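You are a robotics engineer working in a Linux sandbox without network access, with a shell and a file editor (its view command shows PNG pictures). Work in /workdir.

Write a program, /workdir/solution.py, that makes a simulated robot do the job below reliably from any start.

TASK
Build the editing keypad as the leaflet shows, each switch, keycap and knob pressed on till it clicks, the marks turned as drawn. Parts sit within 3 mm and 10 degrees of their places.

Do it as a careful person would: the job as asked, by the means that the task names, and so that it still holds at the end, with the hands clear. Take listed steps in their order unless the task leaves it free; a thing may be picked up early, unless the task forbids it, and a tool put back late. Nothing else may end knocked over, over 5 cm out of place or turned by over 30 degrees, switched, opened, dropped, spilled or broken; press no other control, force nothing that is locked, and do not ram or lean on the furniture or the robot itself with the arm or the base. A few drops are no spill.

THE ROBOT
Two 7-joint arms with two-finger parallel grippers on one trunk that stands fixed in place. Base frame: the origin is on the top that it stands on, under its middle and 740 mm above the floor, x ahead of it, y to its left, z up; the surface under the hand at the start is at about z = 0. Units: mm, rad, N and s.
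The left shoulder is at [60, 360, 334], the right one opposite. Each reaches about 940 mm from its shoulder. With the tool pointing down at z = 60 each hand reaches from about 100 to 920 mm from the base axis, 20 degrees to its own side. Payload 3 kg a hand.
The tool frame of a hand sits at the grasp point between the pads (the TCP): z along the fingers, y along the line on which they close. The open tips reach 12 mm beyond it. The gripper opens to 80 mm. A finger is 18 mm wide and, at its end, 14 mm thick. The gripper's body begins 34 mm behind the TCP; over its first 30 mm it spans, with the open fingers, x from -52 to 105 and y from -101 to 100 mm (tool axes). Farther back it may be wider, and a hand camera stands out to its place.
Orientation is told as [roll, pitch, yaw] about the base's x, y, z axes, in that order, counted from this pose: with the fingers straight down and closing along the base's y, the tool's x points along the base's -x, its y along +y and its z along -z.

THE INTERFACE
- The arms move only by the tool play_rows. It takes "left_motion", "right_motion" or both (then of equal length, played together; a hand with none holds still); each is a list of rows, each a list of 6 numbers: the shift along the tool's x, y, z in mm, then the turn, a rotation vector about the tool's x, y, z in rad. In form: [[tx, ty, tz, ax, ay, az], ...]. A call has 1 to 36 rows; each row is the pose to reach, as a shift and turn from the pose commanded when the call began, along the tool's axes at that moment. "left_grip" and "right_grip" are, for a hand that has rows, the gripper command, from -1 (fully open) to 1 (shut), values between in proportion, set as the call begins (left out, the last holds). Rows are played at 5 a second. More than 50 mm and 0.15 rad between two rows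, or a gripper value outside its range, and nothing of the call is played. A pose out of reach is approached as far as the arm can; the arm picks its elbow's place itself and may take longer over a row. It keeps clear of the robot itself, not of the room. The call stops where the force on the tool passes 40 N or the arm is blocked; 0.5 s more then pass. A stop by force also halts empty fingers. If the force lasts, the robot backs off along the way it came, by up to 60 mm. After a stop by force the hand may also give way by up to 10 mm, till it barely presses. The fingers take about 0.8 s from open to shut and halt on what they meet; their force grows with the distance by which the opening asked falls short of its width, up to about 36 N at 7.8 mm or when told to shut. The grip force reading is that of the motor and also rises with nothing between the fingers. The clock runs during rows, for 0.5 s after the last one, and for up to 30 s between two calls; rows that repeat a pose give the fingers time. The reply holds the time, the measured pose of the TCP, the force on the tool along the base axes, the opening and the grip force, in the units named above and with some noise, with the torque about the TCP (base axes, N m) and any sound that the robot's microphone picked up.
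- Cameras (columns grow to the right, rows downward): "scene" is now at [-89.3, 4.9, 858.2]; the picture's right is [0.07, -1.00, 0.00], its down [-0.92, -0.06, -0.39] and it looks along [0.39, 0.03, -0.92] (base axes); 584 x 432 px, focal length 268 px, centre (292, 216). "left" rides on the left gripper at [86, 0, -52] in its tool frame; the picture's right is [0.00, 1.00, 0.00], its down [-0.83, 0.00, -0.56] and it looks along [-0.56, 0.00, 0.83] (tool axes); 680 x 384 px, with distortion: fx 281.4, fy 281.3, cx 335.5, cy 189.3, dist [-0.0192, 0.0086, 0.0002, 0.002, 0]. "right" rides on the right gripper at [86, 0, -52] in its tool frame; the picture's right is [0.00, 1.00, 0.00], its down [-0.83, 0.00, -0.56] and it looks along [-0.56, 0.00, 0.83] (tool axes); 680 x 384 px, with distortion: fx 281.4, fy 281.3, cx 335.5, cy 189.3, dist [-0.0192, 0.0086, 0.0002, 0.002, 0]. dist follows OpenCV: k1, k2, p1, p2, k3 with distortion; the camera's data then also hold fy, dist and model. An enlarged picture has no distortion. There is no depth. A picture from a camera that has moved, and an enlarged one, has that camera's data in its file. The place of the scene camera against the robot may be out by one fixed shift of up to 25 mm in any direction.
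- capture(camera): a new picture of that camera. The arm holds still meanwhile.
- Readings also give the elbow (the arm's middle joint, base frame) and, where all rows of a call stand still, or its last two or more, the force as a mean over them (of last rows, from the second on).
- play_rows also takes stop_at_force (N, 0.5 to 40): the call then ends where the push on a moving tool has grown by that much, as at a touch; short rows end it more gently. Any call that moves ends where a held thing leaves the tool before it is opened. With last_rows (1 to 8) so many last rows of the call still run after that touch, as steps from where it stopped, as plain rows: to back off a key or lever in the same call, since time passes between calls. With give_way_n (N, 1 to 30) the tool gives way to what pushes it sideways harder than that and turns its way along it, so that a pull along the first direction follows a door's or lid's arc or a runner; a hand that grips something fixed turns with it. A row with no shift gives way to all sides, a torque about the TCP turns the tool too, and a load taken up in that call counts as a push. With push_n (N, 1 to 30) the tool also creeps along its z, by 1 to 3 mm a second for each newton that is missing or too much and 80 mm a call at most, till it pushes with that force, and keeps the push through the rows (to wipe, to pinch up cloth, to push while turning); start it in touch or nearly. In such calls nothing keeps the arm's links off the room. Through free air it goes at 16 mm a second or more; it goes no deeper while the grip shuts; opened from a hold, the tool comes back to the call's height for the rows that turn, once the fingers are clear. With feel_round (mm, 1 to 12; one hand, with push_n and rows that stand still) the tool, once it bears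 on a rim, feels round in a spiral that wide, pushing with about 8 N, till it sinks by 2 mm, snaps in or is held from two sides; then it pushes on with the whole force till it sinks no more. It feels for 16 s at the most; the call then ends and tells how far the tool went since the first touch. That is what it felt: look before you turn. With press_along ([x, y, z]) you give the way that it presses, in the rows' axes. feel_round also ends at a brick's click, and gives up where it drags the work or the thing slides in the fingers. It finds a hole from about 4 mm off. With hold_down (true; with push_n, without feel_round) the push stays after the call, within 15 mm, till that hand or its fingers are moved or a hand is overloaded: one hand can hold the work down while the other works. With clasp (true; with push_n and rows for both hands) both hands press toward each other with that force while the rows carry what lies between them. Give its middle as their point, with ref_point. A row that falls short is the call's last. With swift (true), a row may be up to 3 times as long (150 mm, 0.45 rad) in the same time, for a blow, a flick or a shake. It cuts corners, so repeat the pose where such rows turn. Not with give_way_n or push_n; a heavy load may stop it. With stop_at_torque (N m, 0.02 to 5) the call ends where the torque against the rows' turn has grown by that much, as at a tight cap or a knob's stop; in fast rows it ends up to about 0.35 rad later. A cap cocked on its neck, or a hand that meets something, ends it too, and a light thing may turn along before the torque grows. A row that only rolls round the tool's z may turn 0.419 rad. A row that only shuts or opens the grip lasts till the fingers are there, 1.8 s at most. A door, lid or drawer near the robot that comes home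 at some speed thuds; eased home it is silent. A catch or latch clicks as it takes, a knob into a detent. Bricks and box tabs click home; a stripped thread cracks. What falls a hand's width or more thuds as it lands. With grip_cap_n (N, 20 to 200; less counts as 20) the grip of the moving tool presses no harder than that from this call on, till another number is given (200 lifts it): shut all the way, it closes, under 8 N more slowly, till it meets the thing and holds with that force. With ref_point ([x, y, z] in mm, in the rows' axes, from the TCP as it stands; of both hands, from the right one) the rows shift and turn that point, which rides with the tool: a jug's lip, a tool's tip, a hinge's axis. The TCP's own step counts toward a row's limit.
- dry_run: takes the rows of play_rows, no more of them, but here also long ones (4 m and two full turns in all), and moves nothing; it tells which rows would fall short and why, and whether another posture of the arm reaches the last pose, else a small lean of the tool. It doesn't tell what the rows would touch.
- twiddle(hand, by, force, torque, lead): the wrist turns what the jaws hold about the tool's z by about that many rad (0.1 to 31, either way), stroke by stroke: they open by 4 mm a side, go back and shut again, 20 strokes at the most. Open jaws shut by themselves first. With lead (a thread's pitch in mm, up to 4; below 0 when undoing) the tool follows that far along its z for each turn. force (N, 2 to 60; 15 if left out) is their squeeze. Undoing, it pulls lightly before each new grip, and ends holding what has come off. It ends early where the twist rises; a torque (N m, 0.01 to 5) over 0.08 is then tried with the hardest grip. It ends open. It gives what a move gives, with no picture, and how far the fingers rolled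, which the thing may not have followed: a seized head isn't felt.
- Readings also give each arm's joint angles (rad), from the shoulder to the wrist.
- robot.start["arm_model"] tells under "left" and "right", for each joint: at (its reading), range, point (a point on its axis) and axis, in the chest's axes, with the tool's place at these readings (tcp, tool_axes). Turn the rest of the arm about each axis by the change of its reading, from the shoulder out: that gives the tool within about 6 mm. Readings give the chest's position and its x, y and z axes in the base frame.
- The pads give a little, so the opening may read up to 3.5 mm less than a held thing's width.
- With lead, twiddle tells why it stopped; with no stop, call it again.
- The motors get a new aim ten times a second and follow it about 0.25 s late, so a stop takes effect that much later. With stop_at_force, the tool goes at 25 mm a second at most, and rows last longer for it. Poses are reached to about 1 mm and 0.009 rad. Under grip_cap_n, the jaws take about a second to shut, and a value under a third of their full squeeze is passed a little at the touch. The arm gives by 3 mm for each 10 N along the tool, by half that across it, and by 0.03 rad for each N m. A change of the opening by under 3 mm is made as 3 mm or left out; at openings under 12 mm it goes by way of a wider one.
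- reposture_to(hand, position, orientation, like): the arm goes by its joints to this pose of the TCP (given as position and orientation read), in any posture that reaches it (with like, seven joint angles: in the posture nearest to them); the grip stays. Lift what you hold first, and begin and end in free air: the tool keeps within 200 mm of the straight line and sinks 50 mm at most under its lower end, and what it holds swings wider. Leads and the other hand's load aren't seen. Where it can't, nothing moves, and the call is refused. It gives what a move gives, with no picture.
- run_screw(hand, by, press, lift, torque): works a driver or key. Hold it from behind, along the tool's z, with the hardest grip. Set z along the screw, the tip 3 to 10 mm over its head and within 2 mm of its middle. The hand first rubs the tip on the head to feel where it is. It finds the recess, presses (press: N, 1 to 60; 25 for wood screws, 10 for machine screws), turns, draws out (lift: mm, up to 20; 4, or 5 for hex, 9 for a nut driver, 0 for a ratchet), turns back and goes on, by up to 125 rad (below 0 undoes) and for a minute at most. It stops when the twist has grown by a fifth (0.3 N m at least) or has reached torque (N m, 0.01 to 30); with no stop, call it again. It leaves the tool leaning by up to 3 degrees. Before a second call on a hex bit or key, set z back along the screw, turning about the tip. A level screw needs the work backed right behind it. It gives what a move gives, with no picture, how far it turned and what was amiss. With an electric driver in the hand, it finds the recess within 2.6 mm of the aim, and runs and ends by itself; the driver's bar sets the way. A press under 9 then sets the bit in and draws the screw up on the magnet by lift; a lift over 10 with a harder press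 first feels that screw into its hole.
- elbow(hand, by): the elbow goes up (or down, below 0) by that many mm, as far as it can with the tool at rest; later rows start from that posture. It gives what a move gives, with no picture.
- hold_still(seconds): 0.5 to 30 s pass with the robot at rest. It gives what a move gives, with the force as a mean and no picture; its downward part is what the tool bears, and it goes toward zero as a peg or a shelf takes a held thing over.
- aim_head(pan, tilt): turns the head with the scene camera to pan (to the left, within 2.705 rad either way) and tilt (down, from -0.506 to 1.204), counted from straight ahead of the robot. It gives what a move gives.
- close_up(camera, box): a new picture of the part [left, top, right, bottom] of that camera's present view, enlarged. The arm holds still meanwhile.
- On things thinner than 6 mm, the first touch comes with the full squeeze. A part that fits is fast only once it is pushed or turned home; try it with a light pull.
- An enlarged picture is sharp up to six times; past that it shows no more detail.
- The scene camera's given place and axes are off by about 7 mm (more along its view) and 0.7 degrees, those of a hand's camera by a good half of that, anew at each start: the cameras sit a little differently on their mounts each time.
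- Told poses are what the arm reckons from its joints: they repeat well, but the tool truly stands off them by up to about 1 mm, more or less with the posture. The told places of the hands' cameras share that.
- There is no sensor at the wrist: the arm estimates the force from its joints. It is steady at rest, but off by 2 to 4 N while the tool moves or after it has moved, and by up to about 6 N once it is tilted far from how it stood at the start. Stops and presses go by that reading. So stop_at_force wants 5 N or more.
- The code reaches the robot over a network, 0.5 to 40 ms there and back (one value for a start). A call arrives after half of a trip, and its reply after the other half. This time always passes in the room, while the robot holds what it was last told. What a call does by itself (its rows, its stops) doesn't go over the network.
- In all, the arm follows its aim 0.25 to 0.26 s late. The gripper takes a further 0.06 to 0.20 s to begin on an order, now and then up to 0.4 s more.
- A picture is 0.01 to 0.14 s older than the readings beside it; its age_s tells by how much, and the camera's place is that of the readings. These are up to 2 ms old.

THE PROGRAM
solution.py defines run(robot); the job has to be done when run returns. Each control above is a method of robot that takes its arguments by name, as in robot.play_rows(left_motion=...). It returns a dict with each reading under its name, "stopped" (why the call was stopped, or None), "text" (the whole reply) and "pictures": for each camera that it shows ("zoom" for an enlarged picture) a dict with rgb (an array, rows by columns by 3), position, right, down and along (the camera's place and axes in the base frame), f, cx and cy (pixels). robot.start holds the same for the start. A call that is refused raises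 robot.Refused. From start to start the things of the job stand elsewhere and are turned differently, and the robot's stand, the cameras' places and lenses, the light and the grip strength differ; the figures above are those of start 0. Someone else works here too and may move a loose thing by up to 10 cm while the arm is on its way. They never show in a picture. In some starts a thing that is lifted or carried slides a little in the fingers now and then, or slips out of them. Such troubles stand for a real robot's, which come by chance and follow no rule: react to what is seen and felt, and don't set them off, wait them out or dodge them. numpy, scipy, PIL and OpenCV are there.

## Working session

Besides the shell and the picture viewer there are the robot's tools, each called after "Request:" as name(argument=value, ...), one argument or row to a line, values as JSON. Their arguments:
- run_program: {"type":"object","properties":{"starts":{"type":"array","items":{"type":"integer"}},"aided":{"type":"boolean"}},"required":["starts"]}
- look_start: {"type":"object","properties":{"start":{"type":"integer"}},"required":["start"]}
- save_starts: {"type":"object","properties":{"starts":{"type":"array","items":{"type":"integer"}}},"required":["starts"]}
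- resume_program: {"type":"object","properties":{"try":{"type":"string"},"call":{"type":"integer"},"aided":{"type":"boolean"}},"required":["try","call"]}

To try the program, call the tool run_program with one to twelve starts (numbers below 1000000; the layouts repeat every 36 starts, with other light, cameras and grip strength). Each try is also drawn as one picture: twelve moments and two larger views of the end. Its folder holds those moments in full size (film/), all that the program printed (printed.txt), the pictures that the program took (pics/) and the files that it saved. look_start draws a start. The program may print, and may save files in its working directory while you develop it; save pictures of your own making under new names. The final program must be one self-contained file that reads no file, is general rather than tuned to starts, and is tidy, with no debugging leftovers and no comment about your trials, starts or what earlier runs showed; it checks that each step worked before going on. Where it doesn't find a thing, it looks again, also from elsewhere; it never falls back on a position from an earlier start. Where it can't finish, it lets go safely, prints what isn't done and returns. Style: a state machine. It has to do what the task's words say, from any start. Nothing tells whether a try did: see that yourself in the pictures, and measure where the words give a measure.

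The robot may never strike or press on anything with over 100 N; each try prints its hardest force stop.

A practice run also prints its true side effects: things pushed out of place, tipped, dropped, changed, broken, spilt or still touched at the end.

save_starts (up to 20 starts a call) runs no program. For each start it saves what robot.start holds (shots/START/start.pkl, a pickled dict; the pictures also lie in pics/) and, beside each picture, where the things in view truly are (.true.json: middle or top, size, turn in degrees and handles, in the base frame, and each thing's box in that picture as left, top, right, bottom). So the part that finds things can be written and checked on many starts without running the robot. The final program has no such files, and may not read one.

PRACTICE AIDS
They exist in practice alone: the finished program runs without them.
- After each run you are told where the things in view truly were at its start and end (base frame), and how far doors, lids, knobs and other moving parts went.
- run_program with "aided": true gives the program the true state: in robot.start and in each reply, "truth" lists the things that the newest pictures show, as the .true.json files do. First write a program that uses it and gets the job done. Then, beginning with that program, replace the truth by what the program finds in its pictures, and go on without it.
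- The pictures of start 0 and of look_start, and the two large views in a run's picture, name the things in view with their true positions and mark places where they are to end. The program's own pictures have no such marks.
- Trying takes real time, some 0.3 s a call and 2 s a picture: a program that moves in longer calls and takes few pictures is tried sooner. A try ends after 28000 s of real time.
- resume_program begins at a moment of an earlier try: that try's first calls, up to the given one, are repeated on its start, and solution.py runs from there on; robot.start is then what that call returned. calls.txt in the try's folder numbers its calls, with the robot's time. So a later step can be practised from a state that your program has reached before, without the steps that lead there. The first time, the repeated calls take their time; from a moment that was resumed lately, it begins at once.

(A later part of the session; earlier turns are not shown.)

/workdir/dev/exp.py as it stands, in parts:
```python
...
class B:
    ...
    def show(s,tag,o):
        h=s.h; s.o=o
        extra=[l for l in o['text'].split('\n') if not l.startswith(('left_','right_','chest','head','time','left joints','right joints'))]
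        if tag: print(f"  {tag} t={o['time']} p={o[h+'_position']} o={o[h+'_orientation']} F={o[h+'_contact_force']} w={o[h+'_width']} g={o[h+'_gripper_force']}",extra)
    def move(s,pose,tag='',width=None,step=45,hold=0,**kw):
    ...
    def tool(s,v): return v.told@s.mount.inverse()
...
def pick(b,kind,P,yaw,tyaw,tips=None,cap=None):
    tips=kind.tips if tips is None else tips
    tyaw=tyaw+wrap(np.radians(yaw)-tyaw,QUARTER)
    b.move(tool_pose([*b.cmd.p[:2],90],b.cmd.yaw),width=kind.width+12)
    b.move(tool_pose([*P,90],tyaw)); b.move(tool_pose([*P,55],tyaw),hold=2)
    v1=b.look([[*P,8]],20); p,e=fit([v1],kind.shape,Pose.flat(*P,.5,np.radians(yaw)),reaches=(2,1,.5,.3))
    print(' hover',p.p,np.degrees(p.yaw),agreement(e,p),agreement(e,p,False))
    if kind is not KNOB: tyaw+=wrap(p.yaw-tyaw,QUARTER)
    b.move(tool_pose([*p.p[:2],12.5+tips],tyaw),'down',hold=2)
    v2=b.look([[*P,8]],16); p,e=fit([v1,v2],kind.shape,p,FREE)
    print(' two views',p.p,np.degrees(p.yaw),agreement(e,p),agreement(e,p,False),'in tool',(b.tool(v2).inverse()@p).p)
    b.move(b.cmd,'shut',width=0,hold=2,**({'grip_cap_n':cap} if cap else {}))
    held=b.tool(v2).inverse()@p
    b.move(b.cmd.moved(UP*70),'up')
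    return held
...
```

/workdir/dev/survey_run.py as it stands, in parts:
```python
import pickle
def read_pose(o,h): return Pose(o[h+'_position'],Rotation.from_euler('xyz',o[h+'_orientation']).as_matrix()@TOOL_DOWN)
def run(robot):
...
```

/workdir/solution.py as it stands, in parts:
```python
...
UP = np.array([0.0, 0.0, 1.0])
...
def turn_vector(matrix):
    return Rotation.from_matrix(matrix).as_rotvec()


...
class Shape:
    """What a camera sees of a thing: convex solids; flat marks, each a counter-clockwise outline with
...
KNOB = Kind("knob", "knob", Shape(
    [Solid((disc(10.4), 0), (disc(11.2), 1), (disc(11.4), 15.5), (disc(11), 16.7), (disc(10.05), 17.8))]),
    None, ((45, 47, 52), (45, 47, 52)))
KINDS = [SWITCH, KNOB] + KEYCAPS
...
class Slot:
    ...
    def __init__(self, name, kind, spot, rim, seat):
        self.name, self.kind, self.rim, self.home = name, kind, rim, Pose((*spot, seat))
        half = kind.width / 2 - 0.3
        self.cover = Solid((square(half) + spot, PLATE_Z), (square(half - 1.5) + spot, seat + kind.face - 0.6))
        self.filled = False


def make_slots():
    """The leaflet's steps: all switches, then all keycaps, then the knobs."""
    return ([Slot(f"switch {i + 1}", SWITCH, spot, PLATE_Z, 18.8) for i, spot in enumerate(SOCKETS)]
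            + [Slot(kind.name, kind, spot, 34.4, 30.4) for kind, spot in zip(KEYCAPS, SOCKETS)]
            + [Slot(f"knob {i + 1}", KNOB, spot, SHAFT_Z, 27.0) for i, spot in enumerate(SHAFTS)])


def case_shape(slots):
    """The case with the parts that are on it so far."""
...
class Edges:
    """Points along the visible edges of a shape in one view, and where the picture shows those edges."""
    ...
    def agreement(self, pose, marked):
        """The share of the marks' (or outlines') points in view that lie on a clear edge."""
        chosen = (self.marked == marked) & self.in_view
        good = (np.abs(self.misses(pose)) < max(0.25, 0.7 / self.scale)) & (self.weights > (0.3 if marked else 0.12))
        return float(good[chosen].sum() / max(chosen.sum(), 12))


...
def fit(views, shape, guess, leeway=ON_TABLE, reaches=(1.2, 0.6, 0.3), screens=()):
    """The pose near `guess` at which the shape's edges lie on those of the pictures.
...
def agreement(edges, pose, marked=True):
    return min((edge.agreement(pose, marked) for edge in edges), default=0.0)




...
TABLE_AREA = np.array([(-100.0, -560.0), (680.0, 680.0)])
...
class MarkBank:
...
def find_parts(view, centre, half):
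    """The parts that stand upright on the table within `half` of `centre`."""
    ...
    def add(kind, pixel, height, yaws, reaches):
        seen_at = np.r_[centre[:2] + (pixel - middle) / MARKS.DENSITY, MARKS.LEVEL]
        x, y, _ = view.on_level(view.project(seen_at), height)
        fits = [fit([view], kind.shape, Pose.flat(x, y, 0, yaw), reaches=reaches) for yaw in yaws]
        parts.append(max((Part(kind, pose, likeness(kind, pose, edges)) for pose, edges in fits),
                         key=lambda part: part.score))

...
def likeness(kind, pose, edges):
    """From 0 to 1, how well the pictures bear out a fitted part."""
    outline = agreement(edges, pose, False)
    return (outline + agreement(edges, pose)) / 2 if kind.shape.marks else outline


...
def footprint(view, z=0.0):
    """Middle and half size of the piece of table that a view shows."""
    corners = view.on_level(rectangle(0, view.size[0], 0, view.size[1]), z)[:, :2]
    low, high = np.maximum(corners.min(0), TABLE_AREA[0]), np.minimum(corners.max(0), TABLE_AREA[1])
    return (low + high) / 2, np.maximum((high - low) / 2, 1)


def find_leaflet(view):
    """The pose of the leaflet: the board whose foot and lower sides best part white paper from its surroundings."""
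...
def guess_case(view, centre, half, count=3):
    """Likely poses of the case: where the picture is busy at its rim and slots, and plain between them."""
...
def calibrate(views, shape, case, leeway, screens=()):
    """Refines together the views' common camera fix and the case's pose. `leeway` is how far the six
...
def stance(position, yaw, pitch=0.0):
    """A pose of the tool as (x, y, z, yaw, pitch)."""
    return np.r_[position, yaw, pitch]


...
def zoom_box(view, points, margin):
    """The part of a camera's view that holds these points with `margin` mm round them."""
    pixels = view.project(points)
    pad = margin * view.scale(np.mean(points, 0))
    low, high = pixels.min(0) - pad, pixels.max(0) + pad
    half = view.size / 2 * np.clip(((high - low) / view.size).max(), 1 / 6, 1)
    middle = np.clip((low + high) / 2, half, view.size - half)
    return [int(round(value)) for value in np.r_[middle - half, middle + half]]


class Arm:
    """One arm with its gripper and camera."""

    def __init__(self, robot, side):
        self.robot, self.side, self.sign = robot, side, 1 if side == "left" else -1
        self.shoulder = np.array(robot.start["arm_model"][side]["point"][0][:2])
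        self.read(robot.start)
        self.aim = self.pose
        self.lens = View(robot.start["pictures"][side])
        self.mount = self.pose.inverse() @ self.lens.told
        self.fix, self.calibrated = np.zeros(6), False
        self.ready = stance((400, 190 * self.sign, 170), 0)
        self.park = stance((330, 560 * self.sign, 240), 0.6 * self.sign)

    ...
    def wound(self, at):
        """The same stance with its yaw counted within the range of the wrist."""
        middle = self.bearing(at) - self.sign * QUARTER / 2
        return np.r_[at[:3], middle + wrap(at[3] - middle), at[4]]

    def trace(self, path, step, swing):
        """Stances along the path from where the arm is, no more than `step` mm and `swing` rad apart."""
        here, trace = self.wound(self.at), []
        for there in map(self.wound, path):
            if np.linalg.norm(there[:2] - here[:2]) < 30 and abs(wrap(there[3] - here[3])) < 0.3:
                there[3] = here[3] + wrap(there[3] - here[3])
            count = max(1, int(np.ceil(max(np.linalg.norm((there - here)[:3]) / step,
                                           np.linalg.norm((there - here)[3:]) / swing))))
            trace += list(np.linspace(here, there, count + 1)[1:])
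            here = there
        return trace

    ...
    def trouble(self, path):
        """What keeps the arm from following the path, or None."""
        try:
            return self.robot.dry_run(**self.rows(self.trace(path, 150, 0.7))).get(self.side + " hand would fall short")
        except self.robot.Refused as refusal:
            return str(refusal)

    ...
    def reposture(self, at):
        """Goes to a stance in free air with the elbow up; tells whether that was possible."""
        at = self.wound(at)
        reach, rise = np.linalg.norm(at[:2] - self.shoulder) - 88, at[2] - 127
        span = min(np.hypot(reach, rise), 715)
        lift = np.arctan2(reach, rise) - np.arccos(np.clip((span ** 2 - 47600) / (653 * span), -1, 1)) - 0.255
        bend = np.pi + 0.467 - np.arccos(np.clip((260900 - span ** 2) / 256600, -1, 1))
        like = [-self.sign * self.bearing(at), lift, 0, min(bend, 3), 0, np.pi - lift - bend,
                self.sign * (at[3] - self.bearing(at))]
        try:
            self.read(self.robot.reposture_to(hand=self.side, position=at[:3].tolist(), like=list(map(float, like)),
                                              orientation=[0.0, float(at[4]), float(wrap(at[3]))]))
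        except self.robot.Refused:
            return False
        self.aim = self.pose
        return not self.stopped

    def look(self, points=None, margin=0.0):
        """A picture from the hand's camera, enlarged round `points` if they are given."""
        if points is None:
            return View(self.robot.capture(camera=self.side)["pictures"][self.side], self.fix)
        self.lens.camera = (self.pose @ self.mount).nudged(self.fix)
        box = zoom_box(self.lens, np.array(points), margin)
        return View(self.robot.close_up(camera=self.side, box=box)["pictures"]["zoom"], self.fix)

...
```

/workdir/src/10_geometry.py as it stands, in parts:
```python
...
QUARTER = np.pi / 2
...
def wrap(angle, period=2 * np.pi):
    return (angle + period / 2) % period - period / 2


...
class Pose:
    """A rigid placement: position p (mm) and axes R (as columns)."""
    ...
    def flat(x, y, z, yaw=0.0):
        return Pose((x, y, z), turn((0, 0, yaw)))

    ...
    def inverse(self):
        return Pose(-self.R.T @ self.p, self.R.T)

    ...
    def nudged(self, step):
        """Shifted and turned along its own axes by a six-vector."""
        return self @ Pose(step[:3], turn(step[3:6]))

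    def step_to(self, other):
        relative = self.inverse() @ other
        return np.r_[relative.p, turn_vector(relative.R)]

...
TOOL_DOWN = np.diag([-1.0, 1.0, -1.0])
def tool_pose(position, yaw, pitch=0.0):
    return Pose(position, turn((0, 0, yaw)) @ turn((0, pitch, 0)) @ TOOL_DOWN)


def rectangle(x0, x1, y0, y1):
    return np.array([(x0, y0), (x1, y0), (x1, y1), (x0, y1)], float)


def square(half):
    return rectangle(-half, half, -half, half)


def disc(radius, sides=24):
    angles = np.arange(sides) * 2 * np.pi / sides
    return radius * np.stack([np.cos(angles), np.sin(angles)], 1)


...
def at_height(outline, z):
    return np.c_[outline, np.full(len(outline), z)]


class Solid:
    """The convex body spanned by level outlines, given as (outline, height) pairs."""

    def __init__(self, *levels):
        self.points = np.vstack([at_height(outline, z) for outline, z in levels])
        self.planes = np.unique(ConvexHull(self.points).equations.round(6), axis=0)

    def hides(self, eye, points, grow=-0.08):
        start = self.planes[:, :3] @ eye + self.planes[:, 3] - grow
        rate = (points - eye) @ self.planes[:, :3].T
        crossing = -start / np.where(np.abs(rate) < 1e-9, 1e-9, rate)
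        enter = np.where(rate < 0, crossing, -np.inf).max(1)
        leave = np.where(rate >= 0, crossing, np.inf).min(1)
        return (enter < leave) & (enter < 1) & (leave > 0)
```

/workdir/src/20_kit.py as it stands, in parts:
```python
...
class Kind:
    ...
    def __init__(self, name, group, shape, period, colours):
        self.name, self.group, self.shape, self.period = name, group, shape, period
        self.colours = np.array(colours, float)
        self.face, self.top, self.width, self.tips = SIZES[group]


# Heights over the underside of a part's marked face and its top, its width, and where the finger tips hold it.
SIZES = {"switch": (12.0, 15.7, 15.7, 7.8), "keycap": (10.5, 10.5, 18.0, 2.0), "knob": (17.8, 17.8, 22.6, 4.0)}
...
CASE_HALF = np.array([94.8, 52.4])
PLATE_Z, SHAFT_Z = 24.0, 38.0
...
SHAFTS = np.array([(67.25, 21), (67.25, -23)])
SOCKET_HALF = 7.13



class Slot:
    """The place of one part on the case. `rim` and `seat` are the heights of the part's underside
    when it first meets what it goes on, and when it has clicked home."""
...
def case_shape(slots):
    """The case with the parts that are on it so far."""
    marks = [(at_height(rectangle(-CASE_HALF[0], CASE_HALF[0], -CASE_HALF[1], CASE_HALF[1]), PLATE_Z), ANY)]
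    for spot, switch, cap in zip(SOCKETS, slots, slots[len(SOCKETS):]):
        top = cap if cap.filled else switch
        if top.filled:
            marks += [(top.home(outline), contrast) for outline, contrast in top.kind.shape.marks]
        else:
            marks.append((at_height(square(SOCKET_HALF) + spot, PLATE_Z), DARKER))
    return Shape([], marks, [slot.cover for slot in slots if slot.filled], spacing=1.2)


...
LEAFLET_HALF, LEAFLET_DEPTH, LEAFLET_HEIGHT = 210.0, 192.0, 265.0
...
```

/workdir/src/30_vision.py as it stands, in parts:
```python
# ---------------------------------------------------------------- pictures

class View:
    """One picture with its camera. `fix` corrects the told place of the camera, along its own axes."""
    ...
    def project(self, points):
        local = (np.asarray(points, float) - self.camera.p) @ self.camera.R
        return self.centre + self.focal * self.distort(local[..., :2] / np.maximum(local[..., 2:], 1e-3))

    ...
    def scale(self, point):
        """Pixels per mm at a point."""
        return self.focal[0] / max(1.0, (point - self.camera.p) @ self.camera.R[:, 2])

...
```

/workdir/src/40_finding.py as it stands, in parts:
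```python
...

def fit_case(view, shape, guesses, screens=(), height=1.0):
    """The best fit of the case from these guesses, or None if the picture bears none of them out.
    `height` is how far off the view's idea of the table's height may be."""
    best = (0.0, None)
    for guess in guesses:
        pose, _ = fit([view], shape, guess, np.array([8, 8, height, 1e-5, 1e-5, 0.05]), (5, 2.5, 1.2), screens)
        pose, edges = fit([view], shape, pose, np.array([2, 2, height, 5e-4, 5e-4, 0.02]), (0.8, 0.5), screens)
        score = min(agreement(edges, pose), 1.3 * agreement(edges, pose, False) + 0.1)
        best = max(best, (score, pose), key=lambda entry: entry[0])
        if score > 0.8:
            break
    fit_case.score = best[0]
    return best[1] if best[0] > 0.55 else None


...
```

```bash
cd /workdir; python - <<'E'
import re
def sub(f,a,b,n=1):
    s=open(f).read(); assert s.count(a)>=1,(f,a); open(f,'w').write(s.replace(a,b) if n==0 else s.replace(a,b,n))
sub('src/10_geometry.py','''    def hides(self, eye''','''    def gap(self, points):
        """How near the points come to the body, at the least."""
        return float((points @ self.planes[:, :3].T + self.planes[:, 3]).max(1).min())

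    def hides(self, eye''')
sub('src/10_geometry.py','''class Solid:''','''def grid(low, high, spacing):
    axes = [np.linspace(a, b, int(np.ceil((b - a) / spacing)) + 1) for a, b in zip(low, high)]
    return np.stack(np.meshgrid(*axes), -1).reshape(-1, len(axes))


class Solid:''')
s=open('src/10_geometry.py').read().rstrip()+'''


def prism(outline, bottom, top):
    return Solid((outline, bottom), (outline, top))
'''
open('src/10_geometry.py','w').write(s)
sub('src/40_finding.py',"    fit_case.score = best[0]\n","")
sub('src/40_finding.py',"height=1.0):","height=1.0, tilt=0.002):")
sub('src/40_finding.py',"5e-4, 5e-4, 0.02","tilt, tilt, 0.02")
sub('src/40_finding.py',"`height` is how far off the view's idea of the table's height may be.","`height` and `tilt` are how far off the view's idea of the table may be.")
sub('src/20_kit.py',"SOCKET_HALF = 7.13\n\n\n\n","""SOCKET_HALF = 7.13
CASE_RIM = rectangle(-CASE_HALF[0], CASE_HALF[0], -CASE_HALF[1], CASE_HALF[1])
CASE_BODY = Solid((CASE_RIM, 0), (CASE_RIM, PLATE_Z), (rectangle(-81, 79, -35, 33), 45))


""")
sub('src/20_kit.py',"at_height(rectangle(-CASE_HALF[0], CASE_HALF[0], -CASE_HALF[1], CASE_HALF[1]), PLATE_Z)","at_height(CASE_RIM, PLATE_Z)")
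sub('src/20_kit.py',"        self.face, self.top, self.width, self.tips = SIZES[group]\n","""        self.face, self.top, self.width, self.tips = SIZES[group]
        self.outline = square(self.width / 2) if period else disc(self.width / 2, 16)
        self.body = prism(self.outline, 0, self.top)
""")
s=open('src/20_kit.py').read().rstrip()+'''
LEAFLET_BODY = Solid((rectangle(0, LEAFLET_DEPTH + 30, -LEAFLET_HALF, LEAFLET_HALF), 0),
                     (rectangle(LEAFLET_DEPTH, LEAFLET_DEPTH + 30, -LEAFLET_HALF, LEAFLET_HALF), LEAFLET_HEIGHT))
'''
open('src/20_kit.py','w').write(s)
E
cat > src/50_arms.py <<'E'


# ---------------------------------------------------------------- arms

TIPS = 12.5   # how far the finger tips reach beyond the tool's origin
CARRY = 68.0  # the height of the tool at which a held part clears everything on the case

# The gripper as blocks (lowest and highest corner, tool axes): body, the box on its back, camera, wrist.
HAND_BLOCKS = np.array([[(-22, -102, -110), (22, 102, -34)], [(-52, -18, -77), (-28, 18, -40)],
                        [(70, -16, -80), (111, 16, -43)], [(-60, -60, -250), (60, 60, -110)]], float)
FINGER_BLOCKS = np.array([[(-9, 0, -9), (9, 14.5, TIPS)], [(-10.5, 4, -34), (10.5, 25.5, -6)]], float)
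HAND_POINTS = np.vstack([grid(*block, spacing) for block, spacing in zip(HAND_BLOCKS, (15, 12, 14, 60))]
                        + [at_height(disc(90), -112)])
FINGER_POINTS = np.vstack([grid(*block, spacing) for block, spacing in zip(FINGER_BLOCKS, (5, 11))])
PALM, *FINGER = [prism(rectangle(low[0], high[0], low[1], high[1]), low[2], high[2])
                 for low, high in (HAND_BLOCKS[0], *FINGER_BLOCKS)]


def hand_points(opening):
    finger = FINGER_POINTS + (0, opening / 2, 0)
    return np.vstack([HAND_POINTS, finger, finger * (1, -1, 1)])


def stance(position, yaw, pitch=0.0):
    """A pose of the tool as (x, y, z, yaw, pitch)."""
    return np.r_[position, yaw, pitch]


def pose_of(at):
    return tool_pose(at[:3], at[3], at[4])


def at_level(at, z):
    return np.r_[at[:2], z, at[3:]]


def raised(at, by):
    return at_level(at, at[2] + by)


def zoom_box(view, points, margin):
    """The part of a camera's view that holds these points with `margin` mm round them."""
    pixels = view.project(points)
    pad = margin * view.scale(np.mean(points, 0))
    low, high = pixels.min(0) - pad, pixels.max(0) + pad
    half = view.size / 2 * np.clip(((high - low) / view.size).max(), 1 / 6, 1)
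    middle = np.clip((low + high) / 2, half, view.size - half)
    return [int(round(value)) for value in np.r_[middle - half, middle + half]]


class Arm:
    """One arm with its gripper and camera."""

    def __init__(self, robot, side):
        self.robot, self.side, self.sign = robot, side, 1 if side == "left" else -1
        self.shoulder = np.array(robot.start["arm_model"][side]["point"][0][:2])
        self.read(robot.start)
        self.aim = self.pose
        self.lens = View(robot.start["pictures"][side])
        self.mount = self.pose.inverse() @ self.lens.told
        self.fix, self.calibrated = np.zeros(6), False
        self.ready = stance((320, 120 * self.sign, 170), 0)
        self.park = stance((330, 560 * self.sign, 240), 0.6 * self.sign)

    def read(self, reply):
        axes = Rotation.from_euler("xyz", reply[self.side + "_orientation"]).as_matrix() @ TOOL_DOWN
        self.pose = Pose(reply[self.side + "_position"], axes)
        self.width, self.joints = reply[self.side + "_width"], reply[self.side + "_joint angles"]
        self.force = np.array(reply[self.side + "_contact_force"])
        self.stopped, self.clicked = reply["stopped"], "snap" in str(reply.get("heard"))
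        self.time = reply["time"]  #DBG
        if self.stopped or reply.get("heard"): log("   .", self.side, self.time, self.stopped, reply.get("heard"), self.pose.p, self.force, self.width)  #DBG

    @property
    def at(self):
        return stance(self.aim.p, self.aim.yaw, np.arcsin(self.aim.R[2, 0]))

    def bearing(self, at):
        return np.arctan2(*(at[:2] - self.shoulder)[::-1])

    def twist(self, at):
        """How far a stance turns the wrist from the middle of its range."""
        return wrap(at[3] - self.bearing(at) + self.sign * QUARTER / 2)

    def wound(self, at):
        """The same stance with its yaw counted within the range of the wrist."""
        return np.r_[at[:3], self.bearing(at) - self.sign * QUARTER / 2 + self.twist(at), at[4]]

    def trace(self, path, step, swing, start=None):
        """Stances along the path from where the arm is, no more than `step` mm and `swing` rad apart."""
        here, trace = self.wound(self.at if start is None else start), []
        for there in map(self.wound, path):
            if np.linalg.norm(there[:2] - here[:2]) < 30 and abs(wrap(there[3] - here[3])) < 0.3:
                there[3] = here[3] + wrap(there[3] - here[3])
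            count = max(1, int(np.ceil(max(np.linalg.norm((there - here)[:3]) / step,
                                           np.linalg.norm((there - here)[3:]) / swing))))
            trace += list(np.linspace(here, there, count + 1)[1:])
            here = there
        return trace

    def rows(self, trace):
        return {self.side + "_motion": [self.aim.step_to(pose_of(at)).tolist() for at in trace]}

    def trouble(self, path):
        """What keeps the arm from following the path, or None."""
        try:
            return self.robot.dry_run(**self.rows(self.trace(path, 150, 0.7))).get(self.side + " hand would fall short")
        except self.robot.Refused as refusal:
            return str(refusal)

    def move(self, *path, rest=0, opening=None, step=45.0, **options):
        """Follows the path and stays at its end for `rest` rows; tells whether the tool got there."""
        trace = self.trace(path, step, 0.135)
        trace += trace[-1:] * rest
        if opening is not None:
            options[self.side + "_grip"] = 1 - opening / 40
        for first in range(0, len(trace), 36):
            piece, begin = trace[first:first + 36], self.aim
            self.read(self.robot.play_rows(**self.rows(piece), **options))
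            self.aim = pose_of(piece[-1])
            miss = self.aim.step_to(self.pose)
            astray = max(np.linalg.norm(miss[:3]) / 4, np.linalg.norm(miss[3:]) / 0.04)
            if self.stopped or astray > 1 or "push_n" in options:
                self.aim = self.pose
            if self.stopped or astray > 2:
                return False
        return True

    def creep(self, goal, heights):
        """Comes down on a stance by way of these heights over it, trimming its aim at each."""
        trim = np.zeros(5)
        for height in heights:
            wanted = raised(goal, height)
            if not self.move(wanted + trim, step=4, stop_at_force=8):
                return False
            trim[:3] -= 0.7 * (self.pose.p - wanted[:3])
        return True

    def reposture(self, at):
        """Goes to a stance in free air with the elbow up; tells whether that was possible."""
        at = self.wound(at)
        reach, rise = np.linalg.norm(at[:2] - self.shoulder) - 88, at[2] - 127
        span = min(np.hypot(reach, rise), 715)
        lift = np.arctan2(reach, rise) - np.arccos(np.clip((span ** 2 - 47600) / (653 * span), -1, 1)) - 0.255
        bend = np.pi + 0.467 - np.arccos(np.clip((260900 - span ** 2) / 256600, -1, 1))
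        like = [-self.sign * self.bearing(at), lift, 0, min(bend, 3), 0, np.pi - lift - bend,
                self.sign * (at[3] - self.bearing(at))]
        try:
            self.read(self.robot.reposture_to(hand=self.side, position=at[:3].tolist(), like=list(map(float, like)),
                                              orientation=[0.0, float(at[4]), float(wrap(at[3]))]))
        except self.robot.Refused as r:
            log("   reposture refused", r)  #DBG
            return False
        self.aim = self.pose
        return not self.stopped

    def look(self, points=None, margin=0.0):
        """A picture from the hand's camera, enlarged round `points` if they are given."""
        if points is None:
            picture = self.robot.capture(camera=self.side)["pictures"][self.side]
        else:
            self.lens.camera = (self.pose @ self.mount).nudged(self.fix)
            box = zoom_box(self.lens, np.array(points), margin)
            picture = self.robot.close_up(camera=self.side, box=box)["pictures"]["zoom"]
        view = View(picture, self.fix)
        view.tool = view.told @ self.mount.inverse()
        fingers = [view.tool @ Pose.flat(0, 0, 0, yaw) @ Pose((0, self.width / 2, 0)) for yaw in (0, np.pi)]
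        view.screens = [(PALM, view.tool)] + [(solid, finger) for solid in FINGER for finger in fingers]
        return view
E
grep -n "screens" src/30_vision.py src/40_finding.py
```

```text
src/30_vision.py:62:    def __init__(self, view, shape, pose, screens=()):
src/30_vision.py:84:        for solid, place in screens:
src/30_vision.py:129:def fit(views, shape, guess, leeway=ON_TABLE, reaches=(1.2, 0.6, 0.3), screens=()):
src/30_vision.py:135:        edges = [Edges(view, shape, pose, screens) for view in views]
src/40_finding.py:170:def fit_case(view, shape, guesses, screens=(), height=1.0, tilt=0.002):
src/40_finding.py:175:        pose, _ = fit([view], shape, guess, np.array([8, 8, height, 1e-5, 1e-5, 0.05]), (5, 2.5, 1.2), screens)
src/40_finding.py:176:        pose, edges = fit([view], shape, pose, np.array([2, 2, height, tilt, tilt, 0.02]), (0.8, 0.5), screens)
src/40_finding.py:184:def calibrate(views, shape, case, leeway, screens=()):
src/40_finding.py:191:        edges = [Edges(view, shape, placed, screen) for view, screen in zip(views, screens or [()] * len(views))]
```

```bash
cd /workdir; cat > dev/ed.py <<'E'
def sub(f,a,b,n=1):
    f=[g for g in __import__('glob').glob('/workdir/src/*.py') if f in g][0]
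    s=open(f).read(); assert s.count(a)>=1,(f,a)
    assert n==0 or s.count(a)==1,(f,a,s.count(a))
    open(f,'w').write(s.replace(a,b))
E
cat > dev/build.sh <<'E'
#!/bin/bash
# dev build keeps the #DBG lines; "final" drops them
cd /workdir
if [ "$1" = final ]; then cat src/*.py | grep -v '#DBG' > solution.py
else cat src/*.py dev/dbg.py $1 > solution.py; fi
python -m pyflakes solution.py 2>/dev/null; python -c "import solution"
E
chmod +x dev/build.sh
cat > dev/dbg.py <<'E'


np.set_printoptions(precision=2, suppress=True, linewidth=200)
LOG = []


def log(*items):
    LOG.append(" ".join(f"{i:.2f}" if isinstance(i, float) else str(i) for i in items))
    with open("log.txt", "a") as f:
        f.write(LOG[-1] + "\n")
E
python - <<'E'
import sys; sys.path.insert(0,'dev')
from ed import sub
sub('30_','shape, pose, screens=()):','shape, pose):')
sub('30_','for solid, place in screens:','for solid, place in view.screens:')
sub('30_',', reaches=(1.2, 0.6, 0.3), screens=()):',', reaches=(1.2, 0.6, 0.3)):')
sub('30_','Edges(view, shape, pose, screens)','Edges(view, shape, pose)')
sub('30_','''along its own axes."""

    def __init__(self, picture, fix=np.zeros(6)):
''','''along its own axes.
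    `tool` is the pose of the hand that took it; `screens` are (solid, pose) pairs that block the view."""

    def __init__(self, picture, fix=np.zeros(6)):
        self.tool, self.screens = None, []
''')
sub('30_','''    def scale(self, point):''','''    def hidden(self, points, screens, grow=0.5):
        """Which of the points lie behind one of these screens."""
        behind = np.zeros(len(points), bool)
        for solid, place in screens:
            back = place.inverse()
            behind |= solid.hides(back(self.camera.p), back(points), grow)
        return behind

    def scale(self, point):''')
sub('30_','''        for solid, place in view.screens:
            back = place.inverse()
            seen &= ~solid.hides(back(view.camera.p), back(pose(points)), 0.5)
''','''        seen &= ~view.hidden(pose(points), view.screens)
''')
sub('40_','guesses, screens=(), height','guesses, height')
sub('40_',', (5, 2.5, 1.2), screens)',', (5, 2.5, 1.2))')
sub('40_',', (0.8, 0.5), screens)',', (0.8, 0.5))')
sub('40_','leeway, screens=()):','leeway):')
sub('40_','Edges(view, shape, placed, screen) for view, screen in zip(views, screens or [()] * len(views))]','Edges(view, shape, placed) for view in views]')
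sub('40_','        self.kind, self.pose, self.score = kind, pose, score\n','        self.kind, self.pose, self.score = kind, pose, score\n')
sub('50_','piece, begin = trace[first:first + 36], self.aim','piece = trace[first:first + 36]')
sub('50_','''    def creep(self, goal, heights):
        """Comes down on a stance by way of these heights over it, trimming its aim at each."""
''','''    def creep(self, goal, heights, point=(0, 0, TIPS)):
        """Comes down on a stance by way of these heights over it, trimming its aim at each so that
        `point` (tool axes) gets to where it should."""
''')
sub('50_','''            trim[:3] -= 0.7 * (self.pose.p - wanted[:3])
''','''            trim[:4] -= 0.7 * np.r_[self.pose(point) - pose_of(wanted)(point), wrap(self.pose.yaw - wanted[3])]
        log("    creep", self.pose(point) - pose_of(wanted)(point), np.degrees(pose_of(wanted).step_to(self.pose)[3:]))  #DBG
''')
E
cat > src/60_bench.py <<'E'


# ---------------------------------------------------------------- the bench

class Bench:
    """What is known of the things on the table, and how much room they leave."""

    def __init__(self, shoulders):
        self.slots, self.parts, self.case, self.leaflet = make_slots(), [], None, None
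        self.posts = [(shoulder, 100.0) for shoulder in shoulders] + [(np.zeros(2), 50.0)]
        self.leaflet_margin = 45.0

    def fixtures(self):
        return [(body, pose) for body, pose in ((CASE_BODY, self.case), (LEAFLET_BODY, self.leaflet)) if pose]

    def note(self, view, centre, half):
        """Takes in the parts that a view shows within `half` of `centre`, and returns them."""
        found = [part for part in find_parts(view, centre, half) if self.in_the_open(view, part.pose.p)]
        self.parts = found + [part for part in self.parts
                              if all(np.linalg.norm(part.pose.p - new.pose.p) > 16 for new in found)]
        return found

    def in_the_open(self, view, point):
        """Whether a point lies on the table, where the view shows that and not the robot, case or leaflet."""
        above = (point + 10 * UP)[None]
        return (np.all((point[:2] > TABLE_AREA[0]) & (point[:2] < TABLE_AREA[1]))
                and all(np.linalg.norm(point[:2] - post) > 0.9 * radius for post, radius in self.posts)
                and not view.hidden(above, self.fixtures() + view.screens, 3.0)[0])

    def room(self, at, opening, spare=()):
        """By how much the hand in a stance clears the table and all on it but the things in `spare`."""
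        points = pose_of(at)(hand_points(opening))
        gaps = [points[:, 2].min()]
        gaps += [np.linalg.norm(points[:, :2] - post, axis=1).min() - radius for post, radius in self.posts]
        bodies = [(part.kind.body, part.pose, 0.5) for part in self.parts if part not in spare
                  and gaps[0] < part.kind.top + 3 and np.linalg.norm(part.pose.p[:2] - at[:2]) < 140]
        bodies += [(body, pose, self.leaflet_margin if body is LEAFLET_BODY else 2.0)
                   for body, pose in self.fixtures() if pose not in spare]
        return min(gaps + [body.gap(pose.inverse()(points)) - margin for body, pose, margin in bodies])

    def free_spots(self, near, spare=()):
        """Places on the table with plenty of room round them, in easy reach of both arms, best first."""
        spots = grid((180, -260), (420, 300), 10)
        gaps = [np.linalg.norm(spots - post, axis=1) - radius - 125 for post, radius in self.posts]
        gaps += [np.linalg.norm(spots - part.pose.p[:2], axis=1) - 48 for part in self.parts if part not in spare]
        for body, pose in self.fixtures():
            local = pose.inverse()(at_height(spots, 1.0))
            gaps.append((local @ body.planes[:, :3].T + body.planes[:, 3]).max(1) - (60 if body is CASE_BODY else 85))
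        merit = np.minimum(np.min(gaps, 0), 8) - 0.02 * np.linalg.norm(spots - near[:2], axis=1)
        chosen = []
        for spot in spots[np.argsort(-merit)]:
            if all(np.linalg.norm(spot - other) > 60 for other in chosen):
                chosen.append(spot)
            if len(chosen) == 3:
                return chosen

    def next_slots(self, given_up):
        """The empty slots of the first step of the leaflet that still has any to be filled."""
        empty = [slot for slot in self.slots if not slot.filled and slot not in given_up]
        return [slot for slot in empty if slot.kind.group == empty[0].kind.group]

    def missing(self):
        """The kinds of which fewer loose parts are known than are needed."""
        return [kind for kind in KINDS if sum(part.kind is kind for part in self.parts)
                < sum(slot.kind is kind and not slot.filled for slot in self.slots)]
E
cat > src/70_plans.py <<'E'


# ---------------------------------------------------------------- plans

PLAY = 7.5  # how much wider than a part the fingers open for it


class Grip:
    """A way to take a part: the tool's yaw against the part's, its pitch, and how far the part lies
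    beyond the finger tips. `skew` is the part of that yaw by which the pads miss the part's faces."""

    def __init__(self, kind, yaw, pitch=0.0, skew=0.0, overhang=0.0):
        self.yaw, self.pitch, self.overhang = yaw + skew, pitch, overhang
        self.opening = kind.width * (np.cos(skew) + abs(np.sin(skew))) + PLAY
        self.height = TIPS * np.cos(pitch) + 9 * abs(np.sin(pitch)) + 2 if pitch else TIPS + kind.tips
        self.awkwardness = abs(pitch) + 1.5 * abs(skew) + 0.03 * overhang

    def on(self, pose):
        yaw = pose.yaw + self.yaw
        back = np.sign(self.pitch) * self.overhang
        return stance(pose.p + (back * np.cos(yaw), back * np.sin(yaw), self.height), yaw, self.pitch)


def grips(kind):
    """All the ways to take a part of this kind, the upright and square ones first."""
    yaws = np.arange(4) * QUARTER if kind.period else np.arange(24) * np.pi / 12
    leans = [(0, 0), (-0.3, 0), (0.35, 0), (-0.5, 0), (0.6, 0), (-0.5, 6), (0.75, 3), (0.85, 6)]
    skews = (0, 0.2, -0.2, 0.4, -0.4, 0.6, -0.6) if kind.period else (0,)
    return sorted((Grip(kind, yaw, pitch, skew, overhang) for yaw in yaws for pitch, overhang in leans for skew in skews),
                  key=lambda grip: grip.awkwardness)


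class Job:
    """One carry: the arm takes the part with this grip to `goal`, which is over a slot or on a free spot."""

    def __init__(self, part, grip, way, goal, slot=None):
        self.part, self.grip, self.way, self.goal, self.slot = part, grip, way, goal, slot
        self.held = None  # the part's pose in the tool's axes


class Planner:
    """Finds ways and jobs for one arm that keep clear of the bench and that the arm can reach."""

    def __init__(self, arm, bench):
        self.arm, self.bench = arm, bench

    def fits(self, at, opening, spare=()):
        return (abs(self.arm.twist(at)) < 2.85 and np.linalg.norm(at[:2] - self.arm.shoulder) < 850
                and self.bench.room(at, opening, spare) > 0)

    def way(self, goal, before=(), level=CARRY):
        """Waypoints to above `goal`, from where the arm is or from the end of the path `before`; or None."""
        arm, over = self.arm, at_level(goal, max(level, goal[2]))
        start = before[-1] if before else arm.at
        hub = np.r_[arm.ready[:2], max(start[2], over[2])]
        for path in ([over], [np.r_[hub, start[3:]], np.r_[hub, goal[3:]], over]):
            least = min(0, self.bench.room(start, 40) - 1)
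            if all(self.bench.room(at, 40) > least for at in arm.trace(path, 30, 0.2, start)):
                trouble = arm.trouble([*before, *path, goal])
                if not trouble:
                    return path
                log("      x", arm.side, goal, len(path), str(trouble)[:150])  #DBG
        return None

    def over_slot(self, slot):
        """The stances in which the fingers can bring a part into a slot: they close across the rows."""
        case, height = self.bench.case, TIPS + slot.kind.tips
        stances = [stance(case(slot.home.p) + height * UP, case.yaw + yaw) for yaw in (0, np.pi)]
        return [at for at in stances if self.fits(at, slot.kind.width + PLAY, [case])]

    def fitting(self, slots):
        """A job that takes a part straight to one of these slots, or None."""
        arm, choices = self.arm, []
        takes = {part: [(grip, grip.on(part.pose)) for grip in grips(part.kind) if not grip.awkwardness
                        and self.fits(grip.on(part.pose), grip.opening, [part])]
                 for part in self.bench.parts if any(slot.kind is part.kind for slot in slots)}
        for rank, slot in enumerate(slots):
            for goal in self.over_slot(slot):
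                for part in (part for part in takes if part.kind is slot.kind):
                    for grip, at in takes[part]:
                        period = part.kind.period
                        if not period or abs(wrap(goal[3] - grip.yaw - self.bench.case.yaw, period)) < 0.1:
                            turns = [arm.wound(stop)[3] for stop in (arm.at, at, goal)]
                            cost = (rank + np.abs(np.diff(turns)).sum() + 0.3 * abs(arm.twist(goal))
                                    + np.linalg.norm(at[:2] - goal[:2]) / 200)
                            choices.append((cost, part, grip, goal, slot))
        return self.first_possible(choice[1:] for choice in sorted(choices, key=lambda choice: choice[0]))

    def shifting(self, parts):
        """A job that brings one of these parts to a free spot, turned as it will sit on the case; or None."""
        def choices():
            for part in parts:
                spots = self.bench.free_spots(part.pose.p, [part])
                period = part.kind.period or QUARTER
                yaws = self.bench.case.yaw + np.arange(4) * QUARTER
                for grip in grips(part.kind):
                    if self.fits(grip.on(part.pose), grip.opening, [part]):
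                        goals = [(abs(wrap(yaw - self.bench.case.yaw, min(period, np.pi))), grip.on(Pose.flat(*spot, 0, yaw)))
                                 for spot in spots for yaw in yaws]
                        goals.sort(key=lambda goal: 5 * goal[0] + abs(self.arm.twist(goal[1])))
                        for goal in [goal for _, goal in goals if self.fits(goal, grip.opening + 4, [part])][:3]:
                            yield part, grip, goal, None

        return self.first_possible(choices())

    def first_possible(self, choices):
        ways, refusals = {}, {}
        for part, grip, goal, slot in choices:
            at = grip.on(part.pose)
            if refusals.get(goal.tobytes(), 0) < 2:
                if at.tobytes() not in ways:
                    ways[at.tobytes()] = self.way(at)
                way = ways[at.tobytes()]
                if way and self.way(goal, way + [at, way[-1]]):
                    return Job(part, grip, way, goal, slot)
                refusals[goal.tobytes()] = refusals.get(goal.tobytes(), 0) + bool(way)
        return None
E
cat > src/80_builder.py <<'E'


# ---------------------------------------------------------------- the state machine

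FREE_HEIGHT = np.array([5, 5, 3, 1e-5, 1e-5, 1.0])
CALIBRATION_LEEWAY = np.array([4, 4, 4, 0.01, 0.01, 0.01, 10, 10, 1.0, 0.002, 0.002, 0.05])
SCENE_LEEWAY = np.array([20, 20, 20, 0.012, 0.012, 0.012, 0.01, 0.01, 0.01, 1e-5, 1e-5, 1e-5])


class Builder:
    """Each method named in `run` is a state: it does one step, checks it, and returns the next state."""

    def __init__(self, robot):
        self.robot = robot
        self.arms = [Arm(robot, "left"), Arm(robot, "right")]
        self.bench = Bench([arm.shoulder for arm in self.arms])
        self.arm, self.job = None, None
        self.scene_fix = np.zeros(6)
        self.given_up, self.searches = set(), 0

    def run(self):
        state = self.clear_view
        for _ in range(1200):
            if state is None:
                break
            log(state.__name__, max(arm.time for arm in self.arms))  #DBG
            state = state()

    # ---- helpers

    @property
    def planner(self):
        return Planner(self.arm, self.bench)

    def go(self, goal):
        way = self.planner.way(goal)
        return bool(way) and self.arm.move(*way, rest=1)

    def go_ready(self):
        """Brings the working arm to the middle of the table, with its elbow up."""
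        arm = self.arm
        if arm.at[2] < CARRY - 1:
            arm.move(at_level(arm.at, CARRY))
        turned = np.r_[arm.ready[:3], arm.at[3:]]
        arm.move(turned)
        if not arm.reposture(arm.ready):
            arm.move(arm.ready)

    def use(self, arm):
        """Parks the working arm and brings in this one (or none)."""
        if arm is not self.arm:
            if self.arm:
                self.go_ready()
                self.arm.reposture(self.arm.park)
            self.arm = arm
            if arm:
                arm.reposture(arm.ready)

    def scene(self, box=None):
        if box is None:
            return View(self.robot.capture(camera="scene")["pictures"]["scene"], self.scene_fix)
        return View(self.robot.close_up(camera="scene", box=box)["pictures"]["zoom"], self.scene_fix)

    def measure_case(self, view, height=1.0, tilt=0.002):
        """Finds the case in a hand's picture, where it was or else anywhere near; tells whether it did."""
        shape, case = case_shape(self.bench.slots), self.bench.case
        found = (fit_case(view, shape, [case], height, tilt)
                 or fit_case(view, shape, guess_case(view, case.p, (110, 110)), height, tilt))
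        if found:
            log("    case", found.p, float(np.degrees(found.yaw)), np.degrees(turn_vector(found.R @ case.R.T)), found.p - case.p)  #DBG
            self.bench.case = Pose.flat(*found.p, found.yaw)
        return found

    # ---- getting to know the bench

    def clear_view(self):
        for arm in self.arms:
            arm.move(np.r_[min(arm.at[0], 400), arm.at[1:]])
            arm.reposture(arm.park)
        self.robot.aim_head(pan=0.0, tilt=1.2)
        return self.find_case

    def find_case(self):
        bench, view = self.bench, self.scene()
        bench.leaflet = find_leaflet(view)
        guesses = guess_case(view, np.array([280.0, 60.0]), (220, 360))
        close = self.scene(zoom_box(view, guesses[0](at_height(CASE_RIM, PLATE_Z)), 15))
        for guess in guesses:
            bench.case = guess
            self.use(min(self.arms, key=lambda arm: np.linalg.norm(arm.shoulder - guess.p[:2])))
            if self.calibrate_hand():
                break
        else:
            return self.finish
        seen = fit_case(close, case_shape(bench.slots), [guess], 20.0) or guess
        shift = close.told.R.T @ (bench.case.p - seen.p)
        close.camera = close.told.nudged(np.r_[shift, 0, 0, 0])
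        self.scene_fix, _ = calibrate([close], case_shape(bench.slots), bench.case, SCENE_LEEWAY)
        view.camera = view.told.nudged(self.scene_fix)
        bench.leaflet, bench.leaflet_margin = find_leaflet(view), 9.0
        log("    scene", self.scene_fix[:3], np.degrees(self.scene_fix[3:]), seen is guess, "leaflet", bench.leaflet.p, float(np.degrees(bench.leaflet.yaw)))  #DBG
        return self.survey

    def calibrate_hand(self):
        """Looks at the case from several stances to learn how the working hand's camera sits."""
        arm, bench, views = self.arm, self.bench, []
        for z, yaw, pitch in ((160, 0, 0), (100, 1.5, 0), (90, 0, 0.5), (110, 0, -0.35), (150, -1.5, 0), (90, -2.9, 0)):
            yaw = arm.bearing(bench.case.p) + arm.sign * yaw
            inward = arm.ready[:2] - bench.case.p[:2]
            inward *= min(1.0, 80 / np.linalg.norm(inward))
            stances = [stance((*bench.case.p[:2] + share * inward, z), yaw, pitch) for share in (0, 0.5, 1)]
            if any(self.planner.fits(at, 80) and self.go(at) for at in stances):
                view = arm.look()
                if self.measure_case(view, 5.0, 0.01):
                    views.append(view)
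                elif not views:
                    return False
        if len(views) < 2:
            return False
        arm.fix, case = calibrate(views, case_shape(bench.slots), Pose.flat(*bench.case.p[:2], 0, bench.case.yaw), CALIBRATION_LEEWAY)
        log("    fix", arm.side, len(views), arm.fix[:3], np.degrees(arm.fix[3:]), case.p, float(np.degrees(case.yaw)), float(np.degrees(case.tilt)))  #DBG
        bench.case, arm.calibrated = Pose.flat(*case.p, case.yaw), True
        return True

    def survey(self):
        """Finds the loose parts with the scene camera, piece by piece of the table."""
        self.use(None)
        whole = self.scene()
        corners = whole.project(at_height(rectangle(-30, 600, -460, 600), 0))
        low, high, size = np.maximum(corners.min(0), 0), np.minimum(corners.max(0), whole.size), np.array([104, 77])
        self.bench.parts = []
        for corner in grid(low, high - size, 1e9) if False else [(x, y) for y in np.linspace(low[1], high[1] - size[1], int(np.ceil((high[1] - low[1] - 12) / (size[1] - 12)))) for x in np.linspace(low[0], high[0] - size[0], int(np.ceil((high[0] - low[0] - 12) / (size[0] - 12))))]:
            view = self.scene([int(value) for value in (*corner, *corner + size)])
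            self.bench.note(view, *footprint(view))
        log("    parts", [(part.kind.name[:5], *map(int, part.pose.p[:2])) for part in self.bench.parts], [kind.name for kind in self.bench.missing()])  #DBG
        return self.choose

    # ---- moving parts

    def choose(self):
        """Picks the next job: a part straight to its slot if possible, else one to a better spot."""
        bench = self.bench
        slots = bench.next_slots(self.given_up)
        if not slots:
            return self.finish
        wanted = [part for part in bench.parts if any(slot.kind is part.kind for slot in slots)]
        if not wanted:
            return self.search
        if self.arm and abs(self.arm.joints[2]) > 0.8:
            self.go_ready()
        first = self.arm or min(self.arms, key=lambda arm: np.linalg.norm(arm.shoulder - bench.case.p[:2]))
        second = next(arm for arm in self.arms if arm is not first)
        for arm, direct in ((first, True), (second, True), (second, False), (first, True), (first, False)):
            self.use(arm)
            if not arm.calibrated and not self.calibrate_hand():
                continue
            self.job = self.planner.fitting(slots) if direct else self.planner.shifting(wanted)
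            if self.job:
                log("  JOB", arm.side, self.job.part.kind.name, self.job.grip.on(self.job.part.pose), "->", self.job.slot and self.job.slot.name, self.job.goal, len(self.job.way))  #DBG
                return self.approach
        return self.search

    def approach(self):
        """Goes over the part and makes sure that it is still there."""
        arm, job = self.arm, self.job
        part = job.part
        if not arm.move(*job.way, rest=1, opening=job.grip.opening):
            return self.choose
        view = arm.look([part.pose.p + 8 * UP], 32)
        self.bench.parts.remove(part)
        found = [new for new in self.bench.note(view, part.pose.p, (45, 45))
                 if new.kind is part.kind and np.linalg.norm(new.pose.p - part.pose.p) < 20]
        if not found:
            log("    not there")  #DBG
            self.bench.note(arm.look(), part.pose.p, (125, 125))
            return self.choose
        job.part, job.view = found[0], view
        yaw = part.pose.yaw + (wrap(job.part.pose.yaw - part.pose.yaw, part.kind.period) if part.kind.period else 0)
        job.part.pose = Pose.flat(*job.part.pose.p, yaw)
        log("    seen", job.part.pose.p - part.pose.p, float(np.degrees(wrap(yaw - part.pose.yaw))), job.part.score)  #DBG
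        at = job.grip.on(job.part.pose)
        if not self.planner.fits(at, job.grip.opening, [job.part]) or arm.trouble([at]):
            return self.choose
        return self.take

    def take(self):
        """Lowers the fingers round the part, looks once more, and grips it."""
        arm, job = self.arm, self.job
        part, kind, grip = job.part, job.part.kind, job.grip
        at = grip.on(part.pose)
        arm.move(at_level(at, 58), raised(at, kind.top + 5 - kind.tips), rest=1, step=15)
        if not grip.pitch:
            view = arm.look([part.pose.p + 8 * UP], 16)
            pose, edges = fit([job.view, view], kind.shape, part.pose, FREE_HEIGHT)
            log("    two views", pose.p - part.pose.p, likeness(kind, pose, edges))  #DBG
            if likeness(kind, pose, edges) < 0.5:
                return self.back_off
            part.pose = pose
        if not arm.creep(grip.on(part.pose), (5, 2.5, 0)):
            return self.back_off
        job.held = arm.pose.inverse() @ part.pose
        arm.move(arm.at, rest=2, opening=0)
        log("    gripped", job.held.p, arm.width)  #DBG
        if not kind.width - 4.5 < arm.width < grip.opening - 3:
            return self.back_off
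        self.bench.parts.remove(part)
        return self.carry

    def back_off(self):
        arm = self.arm
        arm.move(arm.at, rest=1, opening=self.job.grip.opening)
        arm.move(at_level(arm.at, CARRY))
        return self.choose

    def carry(self):
        arm, job = self.arm, self.job
        if not arm.move(at_level(arm.at, CARRY)) or not self.go(job.goal):
            return self.mishap
        return self.aim if job.slot else self.set_down

    def mishap(self):
        arm = self.arm
        log("    MISHAP", arm.stopped, arm.width, arm.pose.p)  #DBG
        print("MISHAP", arm.stopped, arm.width, arm.pose.p)  #DBG
        arm.look()
        if arm.width > self.job.part.kind.width - 5:
            return self.put_aside
        arm.move(at_level(arm.at, 110), rest=1, opening=60)
        self.bench.note(arm.look(), arm.pose.p, (125, 125))
        return self.choose

    def put_aside(self):
        arm, job = self.arm, self.job
        arm.move(at_level(arm.at, CARRY))
        job.slot = None
        for spot in self.bench.free_spots(arm.at):
            job.goal = stance((*spot, job.grip.height), arm.at[3], arm.at[4])
            if self.go(job.goal):
                break
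        return self.set_down

    def set_down(self):
        arm, job = self.arm, self.job
        arm.move(raised(job.goal, 8), step=15)
        arm.move(raised(job.goal, -0.5), step=2, stop_at_force=6)
        pose = arm.pose @ job.held
        arm.move(arm.at, rest=2, opening=job.grip.opening + 3)
        arm.move(at_level(arm.at, CARRY), rest=1)
        found = self.bench.note(arm.look([pose.p], 32), pose.p, (40, 40))
        log("    set down", pose.p, [(part.kind.name, part.pose.p) for part in found])  #DBG
        return self.choose

    def aim(self):
        """Measures how the part sits in the fingers and where its slot is, and brings the two together."""
        arm, job, slot = self.arm, self.job, self.job.slot
        kind = slot.kind
        view = arm.look([arm.pose(job.held.p) + 6 * UP], 15)
        guess = view.tool @ Pose(job.held.p * (1, 0, 1), job.held.R)
        pose, edges = fit([view], kind.shape, guess, np.array([1.5, 1.5, 0.05, 0.03, 0.03, 0.05]), (2, 1, 0.5, 0.3))
        loose, _ = fit([view], kind.shape, pose, np.array([2, 2, 2, 0.03, 0.03, 0.03]), (0.5, 0.3))
        held = view.tool.inverse() @ pose
        log("    held", held.p - job.held.p, np.degrees(guess.step_to(pose)[3:]), likeness(kind, pose, edges), "free", (view.tool.inverse() @ loose).p - job.held.p, held.p)  #DBG
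        if likeness(kind, pose, edges) < 0.5 or pose.tilt > 0.08 or abs(held.p[0] - job.held.p[0]) > 1.5:
            print("SLID", slot.name, held.p - job.held.p, pose.tilt, likeness(kind, pose, edges))  #DBG
            return self.put_aside
        view = arm.look()
        view.screens.append((kind.body, pose))
        case = self.measure_case(view)
        if not case:
            return self.put_aside
        yaw = arm.pose.yaw + (wrap(case.yaw - pose.yaw, kind.period) if kind.period else wrap(case.yaw - arm.pose.yaw, np.pi))
        rim = case((*slot.home.p[:2], slot.rim))
        job.goal = stance(rim - tool_pose((0, 0, 0), yaw)(held.p), yaw)
        job.point = held.p
        if not self.planner.fits(job.goal, job.grip.opening, [self.bench.case]):
            return self.put_aside
        arm.move(at_level(job.goal, CARRY), raised(job.goal, 11), step=15)
        arm.creep(job.goal, (8, 6, 4, 2), held.p)
        return self.press

    def press(self):
        """Sets the part on its slot with a light touch, then pushes till it clicks."""
        arm, job, slot = self.arm, self.job, self.job.slot
        travel = slot.rim - slot.home.p[2]
        arm.move(at_level(arm.at, job.goal[2] - travel - 4), step=1.5, stop_at_force=6)
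        sunk = job.goal[2] - arm.pose.p[2]
        log("    touch", sunk, arm.clicked, arm.pose.p[:2] - job.goal[:2])  #DBG
        if not arm.clicked and sunk > 1.6:
            arm.move(raised(arm.at, -(travel - sunk) - 8), step=1.5, stop_at_force=22)
            log("    push", job.goal[2] - arm.pose.p[2], arm.clicked, arm.force)  #DBG
        if not arm.clicked:
            arm.look([arm.pose(job.point)], 20)  #DBG
            arm.move(arm.at, rest=2, push_n=25, feel_round=2.5)
            log("    feel", job.goal[2] - arm.pose.p[2], arm.clicked, arm.force, arm.pose.p[:2] - job.goal[:2])  #DBG
        if arm.clicked:
            return self.let_go
        arm.move(at_level(arm.at, CARRY), rest=1, step=15)
        slot.tries += 1
        if slot.tries % 3 == 0:
            self.given_up.add(slot)
            return self.put_aside
        return self.aim

    def let_go(self):
        """Opens the fingers and checks that the part stays where it belongs."""
        arm, job, slot = self.arm, self.job, self.job.slot
        arm.move(raised(arm.at, 1), rest=2, opening=job.grip.opening)
        arm.move(at_level(arm.at, CARRY), rest=1)
        home = self.bench.case @ slot.home
        view = arm.look([home.p + 8 * UP], 20)
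        shape = Shape([], slot.kind.shape.marks) if slot.kind.shape.marks else slot.kind.shape
        pose, edges = fit([view], shape, home, np.array([2, 2, 0.05, 1e-5, 1e-5, 0.1]), (2, 1, 0.5))
        log("    after", home.step_to(pose)[:3], float(np.degrees(home.step_to(pose)[5])), agreement(edges, pose, slot.kind is not KNOB))  #DBG
        slot.filled = True
        return self.choose

    def search(self):
        self.given_up.update(self.bench.next_slots(self.given_up))
        return self.choose

    def finish(self):
        self.use(None)
        undone = [slot.name for slot in self.bench.slots if not slot.filled]
        print("Not done: " + ", ".join(undone) if undone else "The keypad is built.")
        return None


def run(robot):
    Builder(robot).run()
E
python - <<'E'
import sys; sys.path.insert(0,'dev')
from ed import sub
sub('20_','        self.filled = False\n','        self.filled, self.tries = False, 0\n')
sub('10_','''    axes = [np.linspace(a, b, int(np.ceil((b - a) / spacing)) + 1) for a, b in zip(low, high)]
''','''    counts = np.ceil(np.subtract(high, low) / spacing).astype(int) + 1
    axes = [np.linspace(*span) for span in zip(low, high, counts)]
''')
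s=open('src/80_builder.py').read()
i=s.index('        for corner in grid(low, high - size, 1e9)'); j=s.index('\n',i)
open('src/80_builder.py','w').write(s[:i]+'        for corner in grid(low, high - size, size - 12):'+s[j:])
E
dev/build.sh; python -c "
import pickle; st=pickle.load(open('shots/0/start.pkl','rb')); print(list(st.keys()))"
```

```text
['stopped', 'text', 'time', 'left_position', 'left_orientation', 'left_contact_force', 'left_torque', 'left_width', 'left_gripper_force', 'left_joint angles', 'left_elbow', 'right_position', 'right_orientation', 'right_contact_force', 'right_torque', 'right_width', 'right_gripper_force', 'right_joint angles', 'right_elbow', 'chest position', 'chest axes', 'head pan, tilt', 'pictures', 'arm_model']
```

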